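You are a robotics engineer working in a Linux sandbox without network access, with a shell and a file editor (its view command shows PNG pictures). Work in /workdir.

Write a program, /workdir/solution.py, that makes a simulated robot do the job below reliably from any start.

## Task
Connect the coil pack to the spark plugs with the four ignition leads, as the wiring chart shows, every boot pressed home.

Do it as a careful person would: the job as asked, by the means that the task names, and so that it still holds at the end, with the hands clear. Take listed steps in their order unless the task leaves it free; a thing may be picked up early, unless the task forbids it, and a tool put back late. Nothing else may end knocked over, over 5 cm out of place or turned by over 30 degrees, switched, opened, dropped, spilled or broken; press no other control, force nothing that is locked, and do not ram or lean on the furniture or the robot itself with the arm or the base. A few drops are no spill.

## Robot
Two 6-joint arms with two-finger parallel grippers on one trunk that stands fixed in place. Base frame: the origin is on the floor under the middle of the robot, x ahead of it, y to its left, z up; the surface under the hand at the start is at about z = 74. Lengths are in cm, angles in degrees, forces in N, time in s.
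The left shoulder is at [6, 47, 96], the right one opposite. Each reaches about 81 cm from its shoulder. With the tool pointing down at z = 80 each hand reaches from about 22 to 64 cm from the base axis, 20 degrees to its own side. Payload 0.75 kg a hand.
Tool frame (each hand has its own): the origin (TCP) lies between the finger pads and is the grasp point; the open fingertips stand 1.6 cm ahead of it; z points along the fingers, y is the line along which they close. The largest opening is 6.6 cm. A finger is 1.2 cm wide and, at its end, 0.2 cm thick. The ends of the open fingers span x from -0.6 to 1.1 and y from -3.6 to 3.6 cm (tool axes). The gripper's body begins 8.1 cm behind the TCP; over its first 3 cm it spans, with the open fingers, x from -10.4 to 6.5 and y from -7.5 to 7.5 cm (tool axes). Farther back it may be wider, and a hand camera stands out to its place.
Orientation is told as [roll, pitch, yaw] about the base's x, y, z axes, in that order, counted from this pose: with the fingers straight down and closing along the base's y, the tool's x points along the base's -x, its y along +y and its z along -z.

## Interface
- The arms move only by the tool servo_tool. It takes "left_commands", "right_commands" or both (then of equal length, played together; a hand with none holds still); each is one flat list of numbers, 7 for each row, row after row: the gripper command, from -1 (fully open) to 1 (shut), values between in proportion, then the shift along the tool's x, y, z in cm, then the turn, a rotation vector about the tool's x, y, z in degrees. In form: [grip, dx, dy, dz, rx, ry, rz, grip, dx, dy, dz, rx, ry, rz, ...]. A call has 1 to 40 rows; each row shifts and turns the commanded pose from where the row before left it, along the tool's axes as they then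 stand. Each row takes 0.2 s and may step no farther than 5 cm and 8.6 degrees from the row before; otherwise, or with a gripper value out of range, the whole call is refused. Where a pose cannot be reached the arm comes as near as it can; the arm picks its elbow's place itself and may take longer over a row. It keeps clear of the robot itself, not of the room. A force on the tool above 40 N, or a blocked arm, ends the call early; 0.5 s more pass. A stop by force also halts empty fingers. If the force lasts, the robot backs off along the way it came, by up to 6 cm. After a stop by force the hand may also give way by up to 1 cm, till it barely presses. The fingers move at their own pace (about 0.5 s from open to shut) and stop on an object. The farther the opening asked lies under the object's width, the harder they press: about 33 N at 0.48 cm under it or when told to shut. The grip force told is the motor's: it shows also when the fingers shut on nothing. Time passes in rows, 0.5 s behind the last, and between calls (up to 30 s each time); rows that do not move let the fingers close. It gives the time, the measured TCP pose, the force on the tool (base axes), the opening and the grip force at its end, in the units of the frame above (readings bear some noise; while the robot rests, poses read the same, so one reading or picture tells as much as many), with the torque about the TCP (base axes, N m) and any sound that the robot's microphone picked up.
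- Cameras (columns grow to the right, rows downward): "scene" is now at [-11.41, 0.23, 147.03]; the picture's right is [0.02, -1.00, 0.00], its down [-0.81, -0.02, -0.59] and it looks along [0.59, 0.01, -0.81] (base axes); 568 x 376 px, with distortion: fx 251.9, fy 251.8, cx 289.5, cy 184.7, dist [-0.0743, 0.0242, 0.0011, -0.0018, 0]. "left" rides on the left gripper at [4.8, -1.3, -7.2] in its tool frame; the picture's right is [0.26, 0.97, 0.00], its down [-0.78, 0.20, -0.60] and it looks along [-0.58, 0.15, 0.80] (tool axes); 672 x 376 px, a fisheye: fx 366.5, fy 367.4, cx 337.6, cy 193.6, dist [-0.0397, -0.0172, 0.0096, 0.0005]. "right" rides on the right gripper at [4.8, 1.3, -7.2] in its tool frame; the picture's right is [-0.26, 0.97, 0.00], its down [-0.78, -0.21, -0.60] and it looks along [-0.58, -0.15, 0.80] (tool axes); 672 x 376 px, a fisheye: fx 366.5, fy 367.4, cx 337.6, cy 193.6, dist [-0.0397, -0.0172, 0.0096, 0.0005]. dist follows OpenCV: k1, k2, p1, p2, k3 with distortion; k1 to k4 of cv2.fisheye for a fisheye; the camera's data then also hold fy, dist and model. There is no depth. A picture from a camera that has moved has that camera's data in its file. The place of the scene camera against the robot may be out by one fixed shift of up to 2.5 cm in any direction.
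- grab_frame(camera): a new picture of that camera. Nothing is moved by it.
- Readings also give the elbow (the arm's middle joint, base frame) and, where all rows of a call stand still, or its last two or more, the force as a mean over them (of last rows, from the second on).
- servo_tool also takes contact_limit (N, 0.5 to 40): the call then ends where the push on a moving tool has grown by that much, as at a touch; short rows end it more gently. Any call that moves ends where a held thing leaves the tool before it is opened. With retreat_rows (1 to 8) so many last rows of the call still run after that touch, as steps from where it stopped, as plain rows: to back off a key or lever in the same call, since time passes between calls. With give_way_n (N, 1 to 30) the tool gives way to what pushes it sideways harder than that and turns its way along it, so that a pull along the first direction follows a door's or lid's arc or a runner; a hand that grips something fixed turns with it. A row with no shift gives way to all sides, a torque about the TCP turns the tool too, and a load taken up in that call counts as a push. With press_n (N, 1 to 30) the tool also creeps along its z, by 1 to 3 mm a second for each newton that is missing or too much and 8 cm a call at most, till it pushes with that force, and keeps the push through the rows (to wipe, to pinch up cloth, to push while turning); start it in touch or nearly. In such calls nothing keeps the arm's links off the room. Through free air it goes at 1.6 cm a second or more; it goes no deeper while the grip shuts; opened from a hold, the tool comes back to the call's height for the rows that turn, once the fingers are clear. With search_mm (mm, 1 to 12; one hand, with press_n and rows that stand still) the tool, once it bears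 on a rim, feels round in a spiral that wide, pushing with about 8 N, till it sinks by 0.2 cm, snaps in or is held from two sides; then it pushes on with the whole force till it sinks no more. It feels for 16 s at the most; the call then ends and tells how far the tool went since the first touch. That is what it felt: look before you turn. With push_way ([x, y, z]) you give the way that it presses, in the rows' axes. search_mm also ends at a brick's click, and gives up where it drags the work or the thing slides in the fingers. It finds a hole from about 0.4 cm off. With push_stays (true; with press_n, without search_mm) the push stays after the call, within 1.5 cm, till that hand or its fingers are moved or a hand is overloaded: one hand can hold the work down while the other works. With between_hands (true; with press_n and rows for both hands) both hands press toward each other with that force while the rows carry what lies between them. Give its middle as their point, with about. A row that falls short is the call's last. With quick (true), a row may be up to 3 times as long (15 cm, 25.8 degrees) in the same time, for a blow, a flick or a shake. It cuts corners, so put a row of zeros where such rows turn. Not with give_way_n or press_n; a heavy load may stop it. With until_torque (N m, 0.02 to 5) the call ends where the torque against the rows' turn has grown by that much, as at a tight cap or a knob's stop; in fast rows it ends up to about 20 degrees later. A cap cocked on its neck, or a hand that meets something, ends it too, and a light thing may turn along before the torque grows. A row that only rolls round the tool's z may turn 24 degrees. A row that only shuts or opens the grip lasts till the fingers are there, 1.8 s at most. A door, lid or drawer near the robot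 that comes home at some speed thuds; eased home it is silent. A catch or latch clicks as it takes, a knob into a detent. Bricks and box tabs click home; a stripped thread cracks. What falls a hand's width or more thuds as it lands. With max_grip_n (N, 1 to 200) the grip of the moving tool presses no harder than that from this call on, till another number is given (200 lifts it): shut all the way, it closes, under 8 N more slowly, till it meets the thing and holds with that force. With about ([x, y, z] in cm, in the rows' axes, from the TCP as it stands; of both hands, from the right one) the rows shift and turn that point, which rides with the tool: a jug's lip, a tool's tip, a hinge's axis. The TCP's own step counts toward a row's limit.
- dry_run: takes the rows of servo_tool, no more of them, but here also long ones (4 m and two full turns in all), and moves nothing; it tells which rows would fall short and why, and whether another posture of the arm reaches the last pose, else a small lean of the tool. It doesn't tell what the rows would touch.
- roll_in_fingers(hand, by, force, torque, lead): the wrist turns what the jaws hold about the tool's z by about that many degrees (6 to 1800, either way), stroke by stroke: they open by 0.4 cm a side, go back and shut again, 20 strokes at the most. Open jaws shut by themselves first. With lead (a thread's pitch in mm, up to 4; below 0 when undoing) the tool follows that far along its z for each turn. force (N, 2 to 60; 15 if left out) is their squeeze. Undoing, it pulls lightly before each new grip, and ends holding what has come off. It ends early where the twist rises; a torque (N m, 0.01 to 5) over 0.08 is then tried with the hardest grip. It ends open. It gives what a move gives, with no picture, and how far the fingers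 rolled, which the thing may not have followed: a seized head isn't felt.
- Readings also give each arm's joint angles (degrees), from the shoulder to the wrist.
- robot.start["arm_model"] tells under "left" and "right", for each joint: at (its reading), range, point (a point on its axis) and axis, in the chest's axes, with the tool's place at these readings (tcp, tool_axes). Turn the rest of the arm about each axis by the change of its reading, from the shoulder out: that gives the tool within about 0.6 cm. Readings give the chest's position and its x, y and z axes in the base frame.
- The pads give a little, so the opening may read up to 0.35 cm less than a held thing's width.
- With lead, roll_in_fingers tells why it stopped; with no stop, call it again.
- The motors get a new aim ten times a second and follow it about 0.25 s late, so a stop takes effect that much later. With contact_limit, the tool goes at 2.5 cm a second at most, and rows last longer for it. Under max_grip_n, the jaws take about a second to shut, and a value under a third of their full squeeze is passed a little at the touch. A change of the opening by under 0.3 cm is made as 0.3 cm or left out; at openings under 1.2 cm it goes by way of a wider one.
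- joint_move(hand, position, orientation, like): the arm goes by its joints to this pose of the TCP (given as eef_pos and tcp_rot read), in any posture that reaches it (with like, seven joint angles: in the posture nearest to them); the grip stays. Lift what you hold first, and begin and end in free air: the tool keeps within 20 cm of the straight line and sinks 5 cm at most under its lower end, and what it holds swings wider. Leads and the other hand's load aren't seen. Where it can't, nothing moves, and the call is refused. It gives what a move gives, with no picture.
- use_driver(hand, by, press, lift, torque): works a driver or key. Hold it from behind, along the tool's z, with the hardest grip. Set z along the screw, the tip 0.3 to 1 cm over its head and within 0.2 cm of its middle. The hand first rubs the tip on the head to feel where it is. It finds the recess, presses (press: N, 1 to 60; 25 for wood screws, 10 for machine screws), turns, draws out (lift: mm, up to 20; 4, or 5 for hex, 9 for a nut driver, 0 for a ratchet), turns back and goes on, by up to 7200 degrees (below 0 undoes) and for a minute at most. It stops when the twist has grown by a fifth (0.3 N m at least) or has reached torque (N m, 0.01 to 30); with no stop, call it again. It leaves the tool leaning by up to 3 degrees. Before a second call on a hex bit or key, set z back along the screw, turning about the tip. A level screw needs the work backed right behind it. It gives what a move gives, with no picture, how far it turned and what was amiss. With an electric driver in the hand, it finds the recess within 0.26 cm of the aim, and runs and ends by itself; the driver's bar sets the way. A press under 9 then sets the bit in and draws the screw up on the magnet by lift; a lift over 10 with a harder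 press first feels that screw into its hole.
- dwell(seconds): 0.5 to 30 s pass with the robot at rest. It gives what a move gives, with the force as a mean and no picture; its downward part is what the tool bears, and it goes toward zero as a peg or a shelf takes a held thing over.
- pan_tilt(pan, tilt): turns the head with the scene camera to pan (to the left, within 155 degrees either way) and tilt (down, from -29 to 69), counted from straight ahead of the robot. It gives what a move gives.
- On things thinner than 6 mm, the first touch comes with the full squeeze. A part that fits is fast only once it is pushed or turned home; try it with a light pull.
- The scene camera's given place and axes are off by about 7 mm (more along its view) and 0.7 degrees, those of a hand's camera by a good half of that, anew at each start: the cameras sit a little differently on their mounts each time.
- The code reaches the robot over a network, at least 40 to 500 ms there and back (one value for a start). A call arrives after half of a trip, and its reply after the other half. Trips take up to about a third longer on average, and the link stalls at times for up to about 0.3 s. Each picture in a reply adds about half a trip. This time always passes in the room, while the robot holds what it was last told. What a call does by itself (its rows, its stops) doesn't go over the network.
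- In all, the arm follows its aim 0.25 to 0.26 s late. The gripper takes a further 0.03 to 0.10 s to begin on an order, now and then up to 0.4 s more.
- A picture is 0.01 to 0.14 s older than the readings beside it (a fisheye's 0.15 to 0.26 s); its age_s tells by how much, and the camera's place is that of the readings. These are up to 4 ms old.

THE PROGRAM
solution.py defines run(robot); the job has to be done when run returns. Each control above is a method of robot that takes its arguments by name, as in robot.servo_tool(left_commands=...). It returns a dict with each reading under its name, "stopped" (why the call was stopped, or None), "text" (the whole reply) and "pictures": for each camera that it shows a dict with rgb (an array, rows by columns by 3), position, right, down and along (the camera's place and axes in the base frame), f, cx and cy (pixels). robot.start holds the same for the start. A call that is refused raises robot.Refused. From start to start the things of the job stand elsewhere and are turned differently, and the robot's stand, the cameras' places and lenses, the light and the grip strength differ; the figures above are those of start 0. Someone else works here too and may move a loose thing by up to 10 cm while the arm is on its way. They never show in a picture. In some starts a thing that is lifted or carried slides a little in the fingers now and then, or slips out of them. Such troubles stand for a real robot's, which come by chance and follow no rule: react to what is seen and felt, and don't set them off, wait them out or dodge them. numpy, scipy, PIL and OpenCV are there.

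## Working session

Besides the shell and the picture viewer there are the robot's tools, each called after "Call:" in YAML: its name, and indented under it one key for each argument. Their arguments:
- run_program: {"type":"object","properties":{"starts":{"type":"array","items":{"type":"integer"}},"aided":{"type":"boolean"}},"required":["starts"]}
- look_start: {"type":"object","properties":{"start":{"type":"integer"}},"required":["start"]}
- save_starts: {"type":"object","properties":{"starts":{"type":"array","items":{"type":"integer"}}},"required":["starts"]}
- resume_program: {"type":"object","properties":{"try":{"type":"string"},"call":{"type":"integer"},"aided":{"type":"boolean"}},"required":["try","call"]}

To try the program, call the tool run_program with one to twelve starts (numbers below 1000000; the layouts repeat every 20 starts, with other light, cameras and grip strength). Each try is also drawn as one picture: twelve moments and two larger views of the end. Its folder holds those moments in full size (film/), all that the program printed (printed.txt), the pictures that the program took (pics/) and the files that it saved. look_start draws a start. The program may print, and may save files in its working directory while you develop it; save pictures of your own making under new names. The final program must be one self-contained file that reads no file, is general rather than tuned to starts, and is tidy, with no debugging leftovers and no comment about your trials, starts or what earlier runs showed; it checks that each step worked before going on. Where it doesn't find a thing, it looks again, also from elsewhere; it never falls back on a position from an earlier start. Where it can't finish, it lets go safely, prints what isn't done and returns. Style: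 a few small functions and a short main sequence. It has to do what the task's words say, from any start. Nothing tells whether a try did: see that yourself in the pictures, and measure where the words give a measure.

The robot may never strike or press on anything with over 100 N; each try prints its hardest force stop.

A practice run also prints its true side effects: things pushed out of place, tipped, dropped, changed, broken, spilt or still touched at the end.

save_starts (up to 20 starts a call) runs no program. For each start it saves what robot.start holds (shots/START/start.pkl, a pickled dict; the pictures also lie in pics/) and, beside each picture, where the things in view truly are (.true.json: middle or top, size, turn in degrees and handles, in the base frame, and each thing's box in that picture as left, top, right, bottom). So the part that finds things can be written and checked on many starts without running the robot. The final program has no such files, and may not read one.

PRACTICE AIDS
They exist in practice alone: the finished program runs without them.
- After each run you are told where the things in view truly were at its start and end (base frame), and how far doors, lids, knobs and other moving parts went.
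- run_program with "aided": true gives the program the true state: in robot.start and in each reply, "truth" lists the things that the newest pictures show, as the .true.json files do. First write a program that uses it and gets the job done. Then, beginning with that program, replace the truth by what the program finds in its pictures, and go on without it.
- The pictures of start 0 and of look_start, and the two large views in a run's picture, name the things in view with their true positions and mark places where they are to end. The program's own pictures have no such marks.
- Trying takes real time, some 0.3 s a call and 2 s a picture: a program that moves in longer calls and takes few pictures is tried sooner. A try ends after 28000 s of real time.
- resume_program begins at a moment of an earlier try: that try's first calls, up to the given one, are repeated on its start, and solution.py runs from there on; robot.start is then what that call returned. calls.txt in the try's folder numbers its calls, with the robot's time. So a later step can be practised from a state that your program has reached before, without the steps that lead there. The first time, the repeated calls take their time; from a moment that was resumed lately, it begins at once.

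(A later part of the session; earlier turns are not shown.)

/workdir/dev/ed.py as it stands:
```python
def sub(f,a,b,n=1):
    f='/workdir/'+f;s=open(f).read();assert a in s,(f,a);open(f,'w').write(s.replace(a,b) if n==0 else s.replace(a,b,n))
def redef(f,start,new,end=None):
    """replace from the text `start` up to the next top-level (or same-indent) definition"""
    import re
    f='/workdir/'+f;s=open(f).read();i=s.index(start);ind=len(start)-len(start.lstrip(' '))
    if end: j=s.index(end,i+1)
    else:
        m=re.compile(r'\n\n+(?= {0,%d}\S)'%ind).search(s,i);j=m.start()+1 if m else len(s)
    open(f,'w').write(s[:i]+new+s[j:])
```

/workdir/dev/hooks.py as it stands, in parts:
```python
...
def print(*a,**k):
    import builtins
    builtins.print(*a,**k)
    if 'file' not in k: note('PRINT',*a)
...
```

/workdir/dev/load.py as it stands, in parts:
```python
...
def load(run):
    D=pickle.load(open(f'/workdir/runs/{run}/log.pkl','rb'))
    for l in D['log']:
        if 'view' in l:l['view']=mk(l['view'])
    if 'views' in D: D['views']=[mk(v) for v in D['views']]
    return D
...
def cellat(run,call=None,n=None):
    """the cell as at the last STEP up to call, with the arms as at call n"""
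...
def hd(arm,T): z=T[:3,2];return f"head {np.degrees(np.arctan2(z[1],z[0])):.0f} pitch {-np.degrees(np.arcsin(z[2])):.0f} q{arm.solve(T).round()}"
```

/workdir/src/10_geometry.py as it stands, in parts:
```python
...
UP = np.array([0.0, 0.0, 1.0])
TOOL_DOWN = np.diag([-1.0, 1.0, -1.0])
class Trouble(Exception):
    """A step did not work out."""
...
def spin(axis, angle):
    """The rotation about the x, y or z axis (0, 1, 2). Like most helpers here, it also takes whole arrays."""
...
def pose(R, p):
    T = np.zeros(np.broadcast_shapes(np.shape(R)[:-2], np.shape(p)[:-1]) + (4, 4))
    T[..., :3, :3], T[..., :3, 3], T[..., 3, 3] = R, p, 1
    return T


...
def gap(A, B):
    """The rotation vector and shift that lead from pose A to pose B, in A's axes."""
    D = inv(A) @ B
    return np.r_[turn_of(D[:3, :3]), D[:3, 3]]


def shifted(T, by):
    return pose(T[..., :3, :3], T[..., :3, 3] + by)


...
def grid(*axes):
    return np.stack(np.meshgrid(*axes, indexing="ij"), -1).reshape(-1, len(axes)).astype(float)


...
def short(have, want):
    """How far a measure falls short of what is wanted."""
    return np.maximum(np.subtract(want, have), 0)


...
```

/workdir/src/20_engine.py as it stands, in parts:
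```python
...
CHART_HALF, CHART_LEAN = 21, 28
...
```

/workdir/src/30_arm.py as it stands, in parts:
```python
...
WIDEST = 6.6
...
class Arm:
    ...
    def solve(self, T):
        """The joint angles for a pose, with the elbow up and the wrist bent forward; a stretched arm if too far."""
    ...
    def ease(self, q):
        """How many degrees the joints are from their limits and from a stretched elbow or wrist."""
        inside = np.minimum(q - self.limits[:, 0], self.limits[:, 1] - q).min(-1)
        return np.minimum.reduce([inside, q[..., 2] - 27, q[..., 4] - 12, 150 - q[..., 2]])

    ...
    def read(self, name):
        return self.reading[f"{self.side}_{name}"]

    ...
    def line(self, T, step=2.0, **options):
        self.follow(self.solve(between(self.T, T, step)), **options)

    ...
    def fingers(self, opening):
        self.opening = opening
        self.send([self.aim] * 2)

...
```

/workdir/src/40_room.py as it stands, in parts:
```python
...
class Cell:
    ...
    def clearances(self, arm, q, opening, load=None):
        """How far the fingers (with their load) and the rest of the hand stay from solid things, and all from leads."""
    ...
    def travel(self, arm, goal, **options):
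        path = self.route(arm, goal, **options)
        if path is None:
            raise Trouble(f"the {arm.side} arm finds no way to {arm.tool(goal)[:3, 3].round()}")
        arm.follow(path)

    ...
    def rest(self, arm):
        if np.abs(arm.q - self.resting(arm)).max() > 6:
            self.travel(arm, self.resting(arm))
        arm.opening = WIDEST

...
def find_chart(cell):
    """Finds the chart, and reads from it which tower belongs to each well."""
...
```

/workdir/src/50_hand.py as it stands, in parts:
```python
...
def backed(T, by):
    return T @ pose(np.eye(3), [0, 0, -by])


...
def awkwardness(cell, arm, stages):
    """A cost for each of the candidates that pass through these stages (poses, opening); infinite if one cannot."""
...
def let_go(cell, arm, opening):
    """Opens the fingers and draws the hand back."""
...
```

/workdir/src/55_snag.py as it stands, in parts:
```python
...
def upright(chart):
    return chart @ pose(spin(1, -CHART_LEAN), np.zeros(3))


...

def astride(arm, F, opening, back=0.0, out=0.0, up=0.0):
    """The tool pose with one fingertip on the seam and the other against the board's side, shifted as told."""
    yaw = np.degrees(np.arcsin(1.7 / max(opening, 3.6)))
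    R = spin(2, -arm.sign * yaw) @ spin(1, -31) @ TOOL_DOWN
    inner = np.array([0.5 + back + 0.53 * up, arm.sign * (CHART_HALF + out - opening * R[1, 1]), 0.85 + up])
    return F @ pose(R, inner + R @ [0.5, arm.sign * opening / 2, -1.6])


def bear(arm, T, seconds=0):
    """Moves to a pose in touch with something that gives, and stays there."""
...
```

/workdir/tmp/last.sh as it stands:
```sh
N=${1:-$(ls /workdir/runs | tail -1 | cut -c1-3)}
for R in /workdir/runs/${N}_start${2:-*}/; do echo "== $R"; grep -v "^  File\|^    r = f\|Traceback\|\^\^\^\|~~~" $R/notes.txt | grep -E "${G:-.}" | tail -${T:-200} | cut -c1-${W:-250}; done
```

Call:
resume_program:
  try: "035_start13"
  call: 58
  aided: true

```text
start 13: the program ran to its end; ended at 562 s after 220 calls; force stops 0; side effects: none; picture: runs/046_start13/film.png
truly, at the start (base frame, cm): blue ignition lead middle [54.7, 50.9, 74.6]; long black boot middle [41.5, 47.7, 75.3], turned -66.0 degrees; short grey boot middle [45.1, 44.1, 74.8], turned -67.0 degrees; blue ignition lead middle [56.5, 29.2, 74.8]; long black boot middle [43.2, 31.1, 75.3], turned -86.0 degrees; short grey boot middle [45.0, 26.4, 74.8], turned -88.0 degrees; blue ignition lead middle [43.3, -21.7, 74.6]; long black boot middle [29.9, -19.6, 75.3], turned -89.0 degrees; short grey boot middle [31.9, -24.4, 74.8], turned -89.0 degrees; blue ignition lead middle [56.0, -36.8, 74.6]; long black boot middle [44.5, -29.7, 75.3], turned -111.0 degrees; short grey boot middle [44.5, -34.9, 74.8], turned -112.0 degrees; wiring chart middle [69.9, 8.8, 87.4], turned -90.0 degrees
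truly, at the end (base frame, cm): blue ignition lead middle [48.0, 7.1, 94.2]; long black boot middle [48.0, 8.5, 80.2], turned -119.0 degrees; short grey boot middle [47.3, 4.7, 83.5], turned -113.0 degrees; blue ignition lead middle [57.3, 34.7, 74.6]; long black boot middle [44.2, 37.5, 75.3], turned -93.0 degrees; short grey boot middle [45.8, 35.3, 74.8], turned -103.0 degrees; blue ignition lead middle [43.3, -21.7, 74.6]; long black boot middle [29.9, -19.6, 75.3], turned -89.0 degrees; blue ignition lead middle [56.0, -36.8, 74.6]; long black boot middle [44.5, -29.7, 75.3], turned -111.0 degrees; wiring chart middle [68.8, 2.3, 87.3], turned -91.0 degrees
```

```bash
cd /workdir; W=200 sh tmp/last.sh
```

```text
== /workdir/runs/046_start13/
#58 t0 c1 STEP 2 False []
#89 t172 c16  survey 10 [black [40.  30.9 75.2] [-1.   -0.06 -0.01] s0.98 -> None n37 top76] False
#89 t172 c16  survey 10 [black [38.6 46.4 75.2] [-0.92 -0.39 -0.01] s0.62 -> grey [43.6 43.3 74.8] [-0.92 -0.38  0.02] s0.73 n37 top75] False
#98 t192 c17  CAUGHT
#105 t204 c17  bear [-0.02  0.02 -0.19] [8.9, -2.1, -3.8] 6.6 [([70.7, 8.4, 87.4], -91.0, 1)]
#111 t209 c17  bear [-0.19 -0.02 -0.38] [11.7, -4.5, -5.5] 6.6 [([70.9, 8.3, 87.4], -90.0, 1)]
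#117 t214 c17  bear [ 0.01  0.24 -0.1 ] [7.0, -0.9, 0.7] 6.6 [([70.9, 8.3, 87.4], -90.0, 1)]
#124 t234 c17  bear [-0.07  0.04 -0.1 ] [3.7, -2.0, 0.7] 1.09 [([68.3, 7.0, 87.5], -99.0, 1)]
#132 t248 c18  bear [-0.26  0.01 -0.09] [6.0, -3.6, -0.5] 0.59 [([67.9, 7.6, 87.5], -98.0, 1)]
#140 t263 c18  bear [ 0.01  0.07 -0.08] [2.7, -1.1, -0.4] 0.59 [([68.0, 7.7, 87.5], -98.0, 1)]
#147 t277 c18  bear [0.21 0.34 0.17] [-0.4, -0.2, -1.1] 0.59 [([67.4, 10.5, 87.6], -97.0, 1)]
#154 t290 c18  bear [-0.02  0.05 -0.1 ] [4.7, 0.3, -1.1] 0.59 [([68.8, 2.3, 87.3], -91.0, 0)]
#161 t303 c18  bear [ 0.04 -0.23  0.15] [0.9, -0.1, -2.2] 0.59 [([68.8, 2.3, 87.3], -91.0, 0)]
#168 t317 c18  bear [-0.05  0.27 -0.08] [2.2, -0.8, -0.3] 0.59 [([68.8, 2.3, 87.3], -91.0, 0)]
#175 t330 c19  bear [-0.18 -0.38  0.08] [-0.3, 1.2, -1.0] 0.59 [([68.8, 2.3, 87.3], -91.0, 0)]
#182 t343 c19  bear [ 0.04  0.18 -0.08] [4.5, -0.5, -1.6] 0.59 [([68.8, 2.3, 87.3], -91.0, 0)]
#187 t355 c19  bear [-0.23 -0.01 -0.11] [7.6, -1.2, -1.5] 0.59 [([68.8, 2.3, 87.3], -91.0, 0)]
#192 t366 c19  bear [ 0.15 -0.01 -0.12] [-7.8, 1.8, 8.0] 0.59 [([68.8, 2.3, 87.3], -91.0, 0)]
#199 t379 c19  bear [ 0.18 -0.17  0.23] [2.1, -1.6, -0.7] 0.59 [([68.8, 2.3, 87.3], -91.0, 0)]
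#205 t392 c20  bear [-0.03 -0.02 -0.09] [3.5, -0.8, -0.2] 0.59 [([68.8, 2.3, 87.3], -91.0, 0)]
#217 t421 c20 wiring {'1': 'B', '2': 'D', '3': 'C', '4': 'A'} 31 engine [48.17  4.97] chart [59.28  2.45] -2.0
#217 t421 c20 STEP 2 False []
#236 t462 c38  survey 37 [black [41.  37.7 75.2] [-1.    0.06 -0.  ] s0.85 -> grey [44.1 35.7 74.9] [-0.97  0.23  0.03] s0.51 n37 top75] False
#236 t462 c38  survey 37 [black [38.6 46.5 75.2] [-0.92 -0.39  0.  ] s0.63 -> grey [43.6 43.3 74.8] [-0.92 -0.4   0.01] s0.59 n37 top75] False
#236 t462 c38  plan left black 26.5 head -151 pitch 64 q[ 6. 47. 80. 15. 76. -7.] [0.93 0.   0.37] 1.2
#236 t462 c38  plan left black 0.7 head -157 pitch 62 q[-7. 45. 86.  8. 76. 12.] [0.88 0.   0.47] 0.7
#239 t482 c39  again 38 [-0.13 -0.09 -0.11] [ 0.   -0.01  0.02] 0.89
#244 t488 c39  took [-0.14 -0.15 -0.06] w 1.67 29.6
#245 t492 c39  hoisted [ 44.58  49.08 100.06] [-0.89 -0.37 -0.25] head -159 pitch 76 q[-5. 15. 83.  4. 96. 18.]
#245 t492 c39   route left 37 clear [ 4.5  10.08  3.65] ease 22 strain 3.2 top 101 roll 0.0 0.5
#247 t502 c39  carried head -20 pitch 29 q[  52.   26.  106. -107.   29.  126.] [-0.5   0.27  2.01] w 1.68
#255 t518 c41  measured 41 [ 0.    0.01 -0.05] [-0.    0.01  0.  ] 0.56 at [-0.51  0.25  2.02] [-0.01  0.02 -1.  ] true [-0.7   0.27  2.1 ] [-0.03  0.01 -1.  ]
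#271 t537 c41  entered True [ 0.05  0.   -2.73] [-0.    0.02 -1.  ] [-2.5, 1.2, 10.3] true [-0.24  0.05 -2.6 ] [-0.02  0.01 -1.  ]
#274 t551 c41    call servo_tool {'press_n': 20, 'give_way_n': 1} {'heard': 'snap'} 
#275 t556 c41  pressed black 20 [ 0.02  0.09 -5.04] [-0.    0.01 -1.  ] [5.9, -2.9, 15.3] true [-0.19  0.03 -4.8 ] [-0.  0. -1.]
#278 t562 c41 END ['2']
```

View /workdir/runs/046_start13/sheet.png

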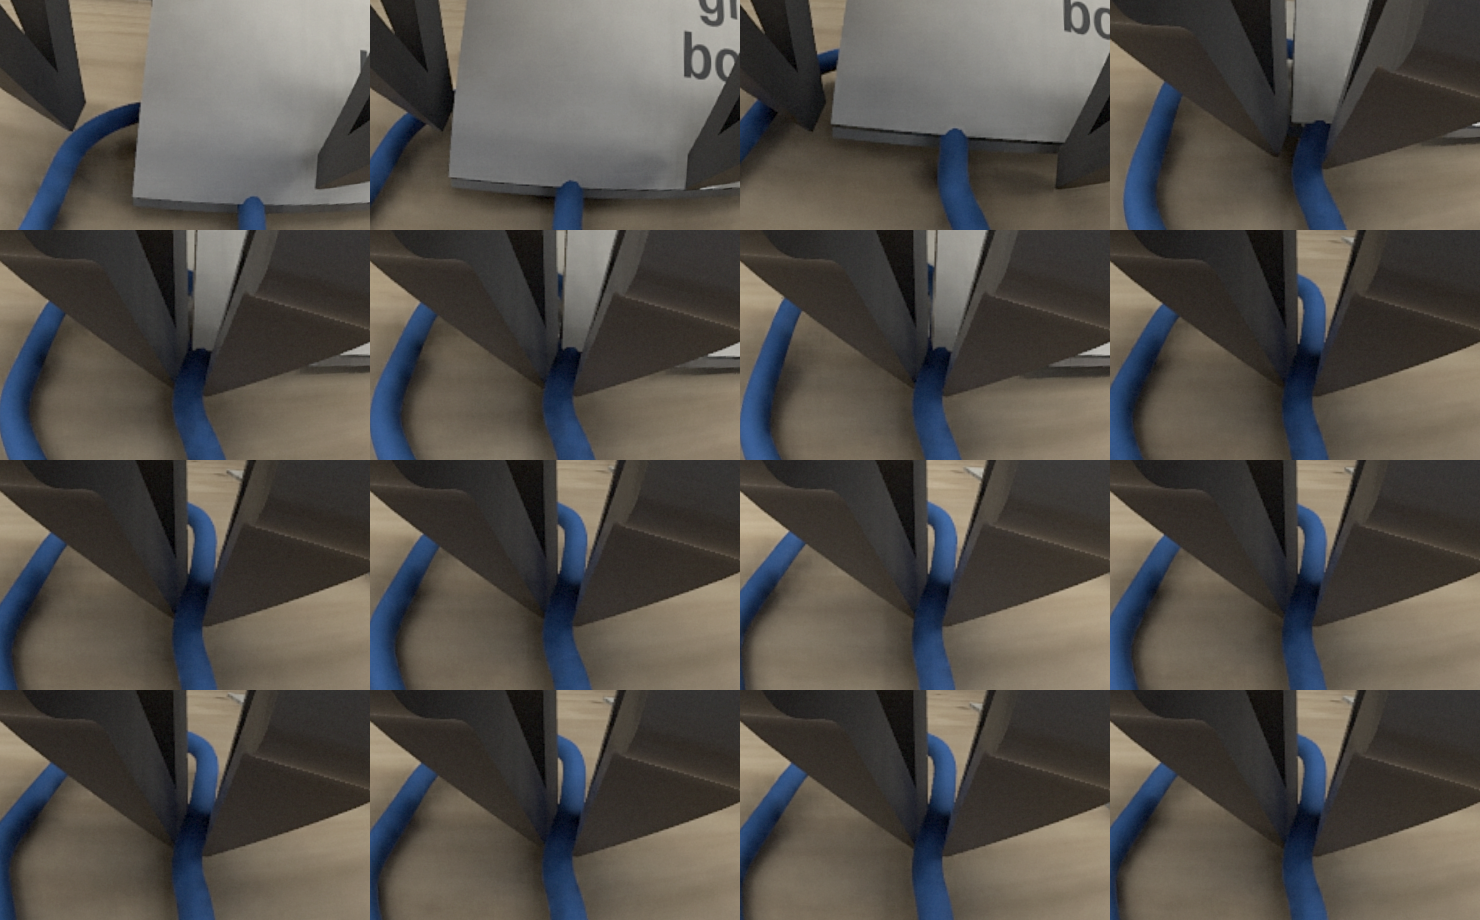

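```bash
cd /workdir; python - <<'E'
exec(open('dev/ed.py').read())
redef('src/55_snag.py','def astride','''def astride(arm, F, opening, back=0.0, out=0.0, up=0.0, pitch=59):
    """The tool pose with one fingertip on the seam and the other against the board's side, shifted as told."""
    yaw = np.degrees(np.arcsin(1.7 / max(opening, 3.6)))
    R = spin(2, -arm.sign * yaw) @ spin(1, pitch - 90) @ TOOL_DOWN
    inner = np.array([0.5 + back + 0.53 * up, arm.sign * (CHART_HALF + out - opening * R[1, 1]), 0.85 + up])
    return F @ pose(R, inner + R @ [0.5, arm.sign * opening / 2, -1.6])
''')
redef('src/55_snag.py','def squeeze_out','''def steady(cell, arm, F):
    """Sets the shut fingers beside the chart, which would else spring that way when the cable comes out."""
    T = np.array([astride(arm, F, 0, back=2.2, out=0.7, up=0.3, pitch=pitch) for pitch in (59, 51, 43, 35)])
    hover = shifted(T, 3 * (UP + arm.sign * F[:3, 1] - F[:3, 0]))
    best = (awkwardness(cell, arm, [(hover, 0)]) + short(arm.ease(arm.solve(T)), 8)).argmin()
    arm.opening = 0
    cell.travel(arm, arm.solve(hover[best]))
    bear(arm, shifted(T[best], arm.sign * F[:3, 1]))
    bear(arm, T[best])


def squeeze_out(cell, arm):
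    """Pinches across the chart's corner, which works the cable along the seam and out of it."""
    F, other = upright(cell.chart), cell.other(arm)
    cell.rest(arm)
    steady(cell, other, F)
    cell.travel(arm, arm.solve(astride(arm, F, WIDEST, back=-4, out=1.5, up=4)))
    for out, up in ((1.2, 1.5), (-0.2, 1.5), (-0.2, 0)):
        bear(arm, astride(arm, F, WIDEST, out=out, up=up))
    for _ in range(25):
        before = arm.read("width")
        with suppress(Trouble):
            arm.fingers(before - 1.2 if before > 2.4 else 0)
        bear(arm, astride(arm, F, arm.read("width")), 3)
        if arm.read("width") > before - 0.03:
            break
    for back, out in [(-0.4, 0.6), (0.2, 0)] * 3:
        bear(arm, astride(arm, F, arm.read("width"), back, out), 8)
    bear(arm, astride(arm, upright(cell.chart_home), arm.read("width"), out=2.5))
    for hand, opening in ((arm, arm.read("width") + 1.5), (other, 0)):
        let_go(cell, hand, opening)
        cell.rest(hand)
''')
E
cat > tmp/t.py <<'E'
exec(open('/workdir/dev/load.py').read())
for run,call,side in (('035_start4',205,0),('035_start13',58,1),('035_start19',212,0),('035_start0',322,0)):
    cell,D=cellat(run,call);arm=cell.arms[side];F=upright(cell.chart)
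    T = np.array([astride(arm, F, 0, back=2.2, out=0.7, up=0.3, pitch=pitch) for pitch in (59, 51, 43, 35)])
    hover = shifted(T, 3 * (UP + arm.sign * F[:3, 1] - F[:3, 0]))
    print(run,awkwardness(cell, arm, [(hover, 0)]),arm.ease(arm.solve(T)),cell.clearances(arm,arm.solve(T),0).round(1).tolist(),arm.solve(T).round().tolist())
E
python tmp/t.py
```

```text
035_start4 [ inf  inf 4.84  inf] [-18.08 -19.81 -15.63 -10.29] [[0.5, 0.2, 2.8], [0.3, -0.7, 3.0], [-0.4, -0.5, 1.6], [-0.3, -1.9, 0.0]] [[30.0, 81.0, 11.0, 4.0, 57.0, -7.0], [30.0, 83.0, 11.0, 6.0, 47.0, -9.0], [30.0, 79.0, 24.0, 10.0, 31.0, -13.0], [30.0, 73.0, 40.0, 25.0, 13.0, -29.0]]
035_start13 [0.  5.4 inf inf] [ 5.96  4.76 -7.64 -0.16] [[-0.6, 0.0, 3.6], [-0.5, -0.3, 3.6], [-0.4, -0.5, 3.6], [-0.3, -0.4, 3.6]] [[32.0, 57.0, 61.0, -5.0, 31.0, 8.0], [32.0, 54.0, 70.0, -10.0, 17.0, 14.0], [32.0, 54.0, 77.0, -57.0, 4.0, 60.0], [32.0, 54.0, 82.0, -159.0, 12.0, 162.0]]
035_start19 [inf inf 0.9 inf] [-1.57 -2.84  5.07 -2.93] [[-0.6, 2.2, 3.6], [-0.5, 3.6, 3.6], [-0.4, 2.0, 3.6], [-0.3, 0.5, 3.3]] [[17.0, 36.0, 105.0, 35.0, 10.0, -44.0], [17.0, 36.0, 110.0, 123.0, 9.0, -133.0], [16.0, 38.0, 115.0, 152.0, 21.0, -163.0], [15.0, 40.0, 118.0, 160.0, 34.0, -171.0]]
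035_start0 [3.61  inf  inf  inf] [  4.82  -8.99  -9.91 -11.14] [[-0.6, 0.0, 3.6], [-0.5, -0.3, 3.0], [-0.4, -0.5, 1.6], [-0.3, -0.4, 0.1]] [[30.0, 44.0, 88.0, 1.0, 17.0, -2.0], [30.0, 43.0, 95.0, 8.0, 3.0, -8.0], [30.0, 43.0, 100.0, 177.0, 11.0, -178.0], [30.0, 45.0, 104.0, 179.0, 24.0, -179.0]]
```

```bash
cd /workdir; python - <<'E'
exec(open('dev/ed.py').read())
redef('src/55_snag.py','def astride','''def astride(arm, F, opening, back=0.0, out=0.0, up=0.0):
    """The tool pose with one fingertip on the seam and the other against the board's side, shifted as told."""
    yaw = np.degrees(np.arcsin(1.7 / max(opening, 3.6)))
    R = spin(2, -arm.sign * yaw) @ spin(1, -31) @ TOOL_DOWN
    inner = np.array([0.5 + back + 0.53 * up, arm.sign * (CHART_HALF + out - opening * R[1, 1]), 0.85 + up])
    return F @ pose(R, inner + R @ [0.5, arm.sign * opening / 2, -1.6])
''')
s=open('src/55_snag.py').read()
s=s[:s.index('def steady')]+'''def squeeze_out(cell, arm):
    """Pinches across the chart's corner, which works the cable along the seam and out of it."""
    F, arm.opening = upright(cell.chart), WIDEST
    cell.travel(arm, arm.solve(astride(arm, F, WIDEST, back=-4, out=1.5, up=4)))
    for out, up in ((1.2, 1.5), (-0.2, 1.5), (-0.2, 0)):
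        bear(arm, astride(arm, F, WIDEST, out=out, up=up))
    for _ in range(25):
        before = arm.read("width")
        with suppress(Trouble):
            arm.fingers(before - 1.2 if before > 2.4 else 0)
        bear(arm, astride(arm, F, arm.read("width")), 3)
        if arm.read("width") > before - 0.03:
            break
    for back in (0, -0.5) * 3:  # drawn outward, since the chart springs inward as the cable comes out
        bear(arm, astride(arm, upright(cell.chart_home), arm.read("width"), back, out=3), 8)
    let_go(cell, arm, arm.read("width") + 1.5)
    cell.rest(arm)


def put_back(cell, arm):
    """Takes the chart by the side of its board and slides it to where it stood at first."""
    height, slope, flip = grid((7, 9, 11, 13, 16), np.arange(-30, 41, 10), (90, -90)).T
    grips = pose(spin(0, arm.sign * (90 + slope)) @ spin(2, flip),
                 np.column_stack([0.2 + 0 * height, np.full(len(height), arm.sign * (CHART_HALF - 0.8)), height]))
    start, goal = cell.chart @ grips, cell.chart_home @ grips
    cost = awkwardness(cell, arm, [(backed(start, 5), 4), (backed(goal, 6), 4)]) + 0.1 * height
    cost += sum(short(arm.ease(arm.solve(T)), 5) ** 2 for T in (start, goal))
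    if np.isinf(cost.min()):
        raise Trouble("the chart cannot be put back")
    arm.opening = 4
    cell.travel(arm, arm.solve(backed(start[cost.argmin()], 5)))
    bear(arm, start[cost.argmin()])
    arm.fingers(0)
    bear(arm, goal[cost.argmin()])
    arm.fingers(4)
    arm.line(backed(arm.T, 5), step=1)
    cell.rest(arm)


def free_from_chart(cell, arm):
    squeeze_out(cell, arm)
    find_chart(cell)
    if norm(gap(cell.chart_home, cell.chart) * [0.2, 0.2, 0.2, 1, 1, 1]) > 2.5:
        put_back(cell, arm)
        find_chart(cell)
'''
open('src/55_snag.py','w').write(s)
sub('src/60_job.py','''        squeeze_out(cell, arm)
        return find_chart(cell)
''','''        return free_from_chart(cell, arm)
''')
E
cat > tmp/t.py <<'E'
exec(open('/workdir/dev/load.py').read())
for run,call,side in (('035_start4',205,1),('035_start13',58,0)):
  for d in ((0,6),(2,4),(-1,-3)):
    cell,D=cellat(run,call);arm=cell.arms[side];cell.chart_home=cell.chart;cell.chart=shifted(cell.chart,[d[0],-d[1]*arm.sign,0])
    height, slope, flip = grid((7, 9, 11, 13, 16), np.arange(-30, 41, 10), (90, -90)).T
    grips = pose(spin(0, arm.sign * (90 + slope)) @ spin(2, flip),
                 np.column_stack([0.2 + 0 * height, np.full(len(height), arm.sign * (CHART_HALF - 0.8)), height]))
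    start, goal = cell.chart @ grips, cell.chart_home @ grips
    cost = awkwardness(cell, arm, [(backed(start, 5), 4), (backed(goal, 6), 4)]) + 0.1 * height
    cost += sum(short(arm.ease(arm.solve(T)), 5) ** 2 for T in (start, goal))
    for i in np.argsort(cost)[:3]: print(run,d,cost[i],height[i],slope[i],flip[i],hd(arm,start[i]),arm.ease(arm.solve(start[i])),start[i][:3,0],cell.clearances(arm,arm.solve(start[i])[None],4))
    e=arm.ease(arm.solve(start));i=e.argmax();print('   best ease',e[i],height[i],slope[i],flip[i],hd(arm,start[i]))
print(arm.limits,arm.lengths)
E
python tmp/t.py
```

```text
035_start4 (0, 6) inf 7.0 -30.0 90.0 head 66 pitch -26 q[   3.   87.   47.  127.   91. -108.] -23.610373030907112 [-0.33  0.55 -0.76] [[-3.15 -7.95  3.65]]
035_start4 (0, 6) inf 7.0 -30.0 -90.0 head 66 pitch -26 q[  3.  87.  47. 127.  91.  72.] -23.610373030907112 [ 0.33 -0.55  0.76] [[-3.14 -9.23  3.65]]
035_start4 (0, 6) inf 7.0 -20.0 90.0 head 72 pitch -18 q[   1.   83.   47.  116.   88. -104.] -20.49679756992677 [-0.39  0.4  -0.83] [[-3.15 -5.1   3.65]]
   best ease -15.772773240988123 13.0 40.0 90.0 head 103 pitch 35 q[  2.  78.  11.  55.  99. -61.]
035_start4 (2, 4) inf 7.0 -30.0 90.0 head 66 pitch -26 q[   1.   92.   33.  125.   88. -101.] -29.471243819282932 [-0.33  0.55 -0.76] [[-3.15 -7.95  3.65]]
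035_start4 (2, 4) inf 7.0 -30.0 -90.0 head 66 pitch -26 q[  1.  92.  33. 125.  88.  79.] -29.471243819282932 [ 0.33 -0.55  0.76] [[-3.14 -9.23  3.65]]
035_start4 (2, 4) inf 7.0 -20.0 90.0 head 72 pitch -18 q[ -1.  90.  32. 114.  86. -96.] -26.856341772030987 [-0.39  0.4  -0.83] [[-3.15 -5.1   3.65]]
   best ease -15.772773240988123 13.0 40.0 90.0 head 103 pitch 35 q[  0.  78.  11.  55. 101. -62.]
035_start4 (-1, -3) inf 7.0 -30.0 90.0 head 66 pitch -26 q[  -7.   85.   50.  120.   98. -106.] -22.148237954720543 [-0.33  0.55 -0.76] [[-3.15 -7.95  3.65]]
035_start4 (-1, -3) inf 7.0 -30.0 -90.0 head 66 pitch -26 q[ -7.  85.  50. 120.  98.  74.] -22.148237954720543 [ 0.33 -0.55  0.76] [[-3.14 -9.23  3.65]]
035_start4 (-1, -3) inf 7.0 -20.0 90.0 head 72 pitch -18 q[  -9.   83.   49.  109.   95. -103.] -19.591609857646688 [-0.39  0.4  -0.83] [[-3.15 -5.1   3.65]]
   best ease -15.772773240988123 13.0 40.0 90.0 head 103 pitch 35 q[ -6.  78.  11.  54. 106. -66.]
035_start13 (0, 6) inf 7.0 -30.0 90.0 head -76 pitch -26 q[  7.  95.  27. 123.  88.  83.] -32.10218921974996 [0.42 0.49 0.76] [[-3.14 -9.23  3.65]]
035_start13 (0, 6) inf 7.0 -30.0 -90.0 head -76 pitch -26 q[  7.  95.  27. 123.  88. -97.] -32.10218921974996 [-0.42 -0.49 -0.76] [[-3.15 -7.95  3.65]]
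035_start13 (0, 6) inf 7.0 -20.0 90.0 head -81 pitch -18 q[  5.  93.  25. 112.  87.  88.] -30.269336648370597 [0.45 0.33 0.83] [[-3.15 -8.03  3.65]]
   best ease -15.77972758446979 13.0 40.0 90.0 head -113 pitch 35 q[  8.  78.  11.  55. 103. 117.]
035_start13 (2, 4) inf 7.0 -30.0 90.0 head -76 pitch -26 q[  5. 102.  11. 121.  85.  92.] -39.45664474211256 [0.42 0.49 0.76] [[-2.46 -8.82  3.65]]
035_start13 (2, 4) inf 7.0 -30.0 -90.0 head -76 pitch -26 q[  5. 102.  11. 121.  85. -88.] -39.45664474211256 [-0.42 -0.49 -0.76] [[-2.46 -7.53  3.65]]
035_start13 (2, 4) inf 7.0 -20.0 90.0 head -81 pitch -18 q[  3. 100.  11. 111.  86.  96.] -36.56875330917151 [0.45 0.33 0.83] [[-2.22 -7.58  3.65]]
   best ease -15.77972758446979 13.0 40.0 90.0 head -113 pitch 35 q[  6.  78.  11.  54. 104. 115.]
035_start13 (-1, -3) inf 7.0 -30.0 90.0 head -76 pitch -26 q[ -2.  90.  40. 117.  98.  82.] -26.647470487934214 [0.42 0.49 0.76] [[-3.14 -9.23  3.65]]
035_start13 (-1, -3) inf 7.0 -30.0 -90.0 head -76 pitch -26 q[ -2.  90.  40. 117.  98. -98.] -26.647470487934214 [-0.42 -0.49 -0.76] [[-3.15 -7.95  3.65]]
035_start13 (-1, -3) inf 7.0 -20.0 90.0 head -81 pitch -18 q[ -4.  88.  37. 107.  96.  85.] -24.971069261527248 [0.45 0.33 0.83] [[-3.15 -8.03  3.65]]
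   best ease -15.77972758446979 13.0 40.0 90.0 head -113 pitch 35 q[ -0.  78.  11.  53. 109. 112.]
[[-168.  168.]
 [ -97.   63.]
 [   9.  171.]
 [-168.  168.]
 [ -98.  119.]
 [-168.  168.]] (np.float64(30.585880729513086), np.float64(30.002028264769034), np.float64(19.974128266334933))
```

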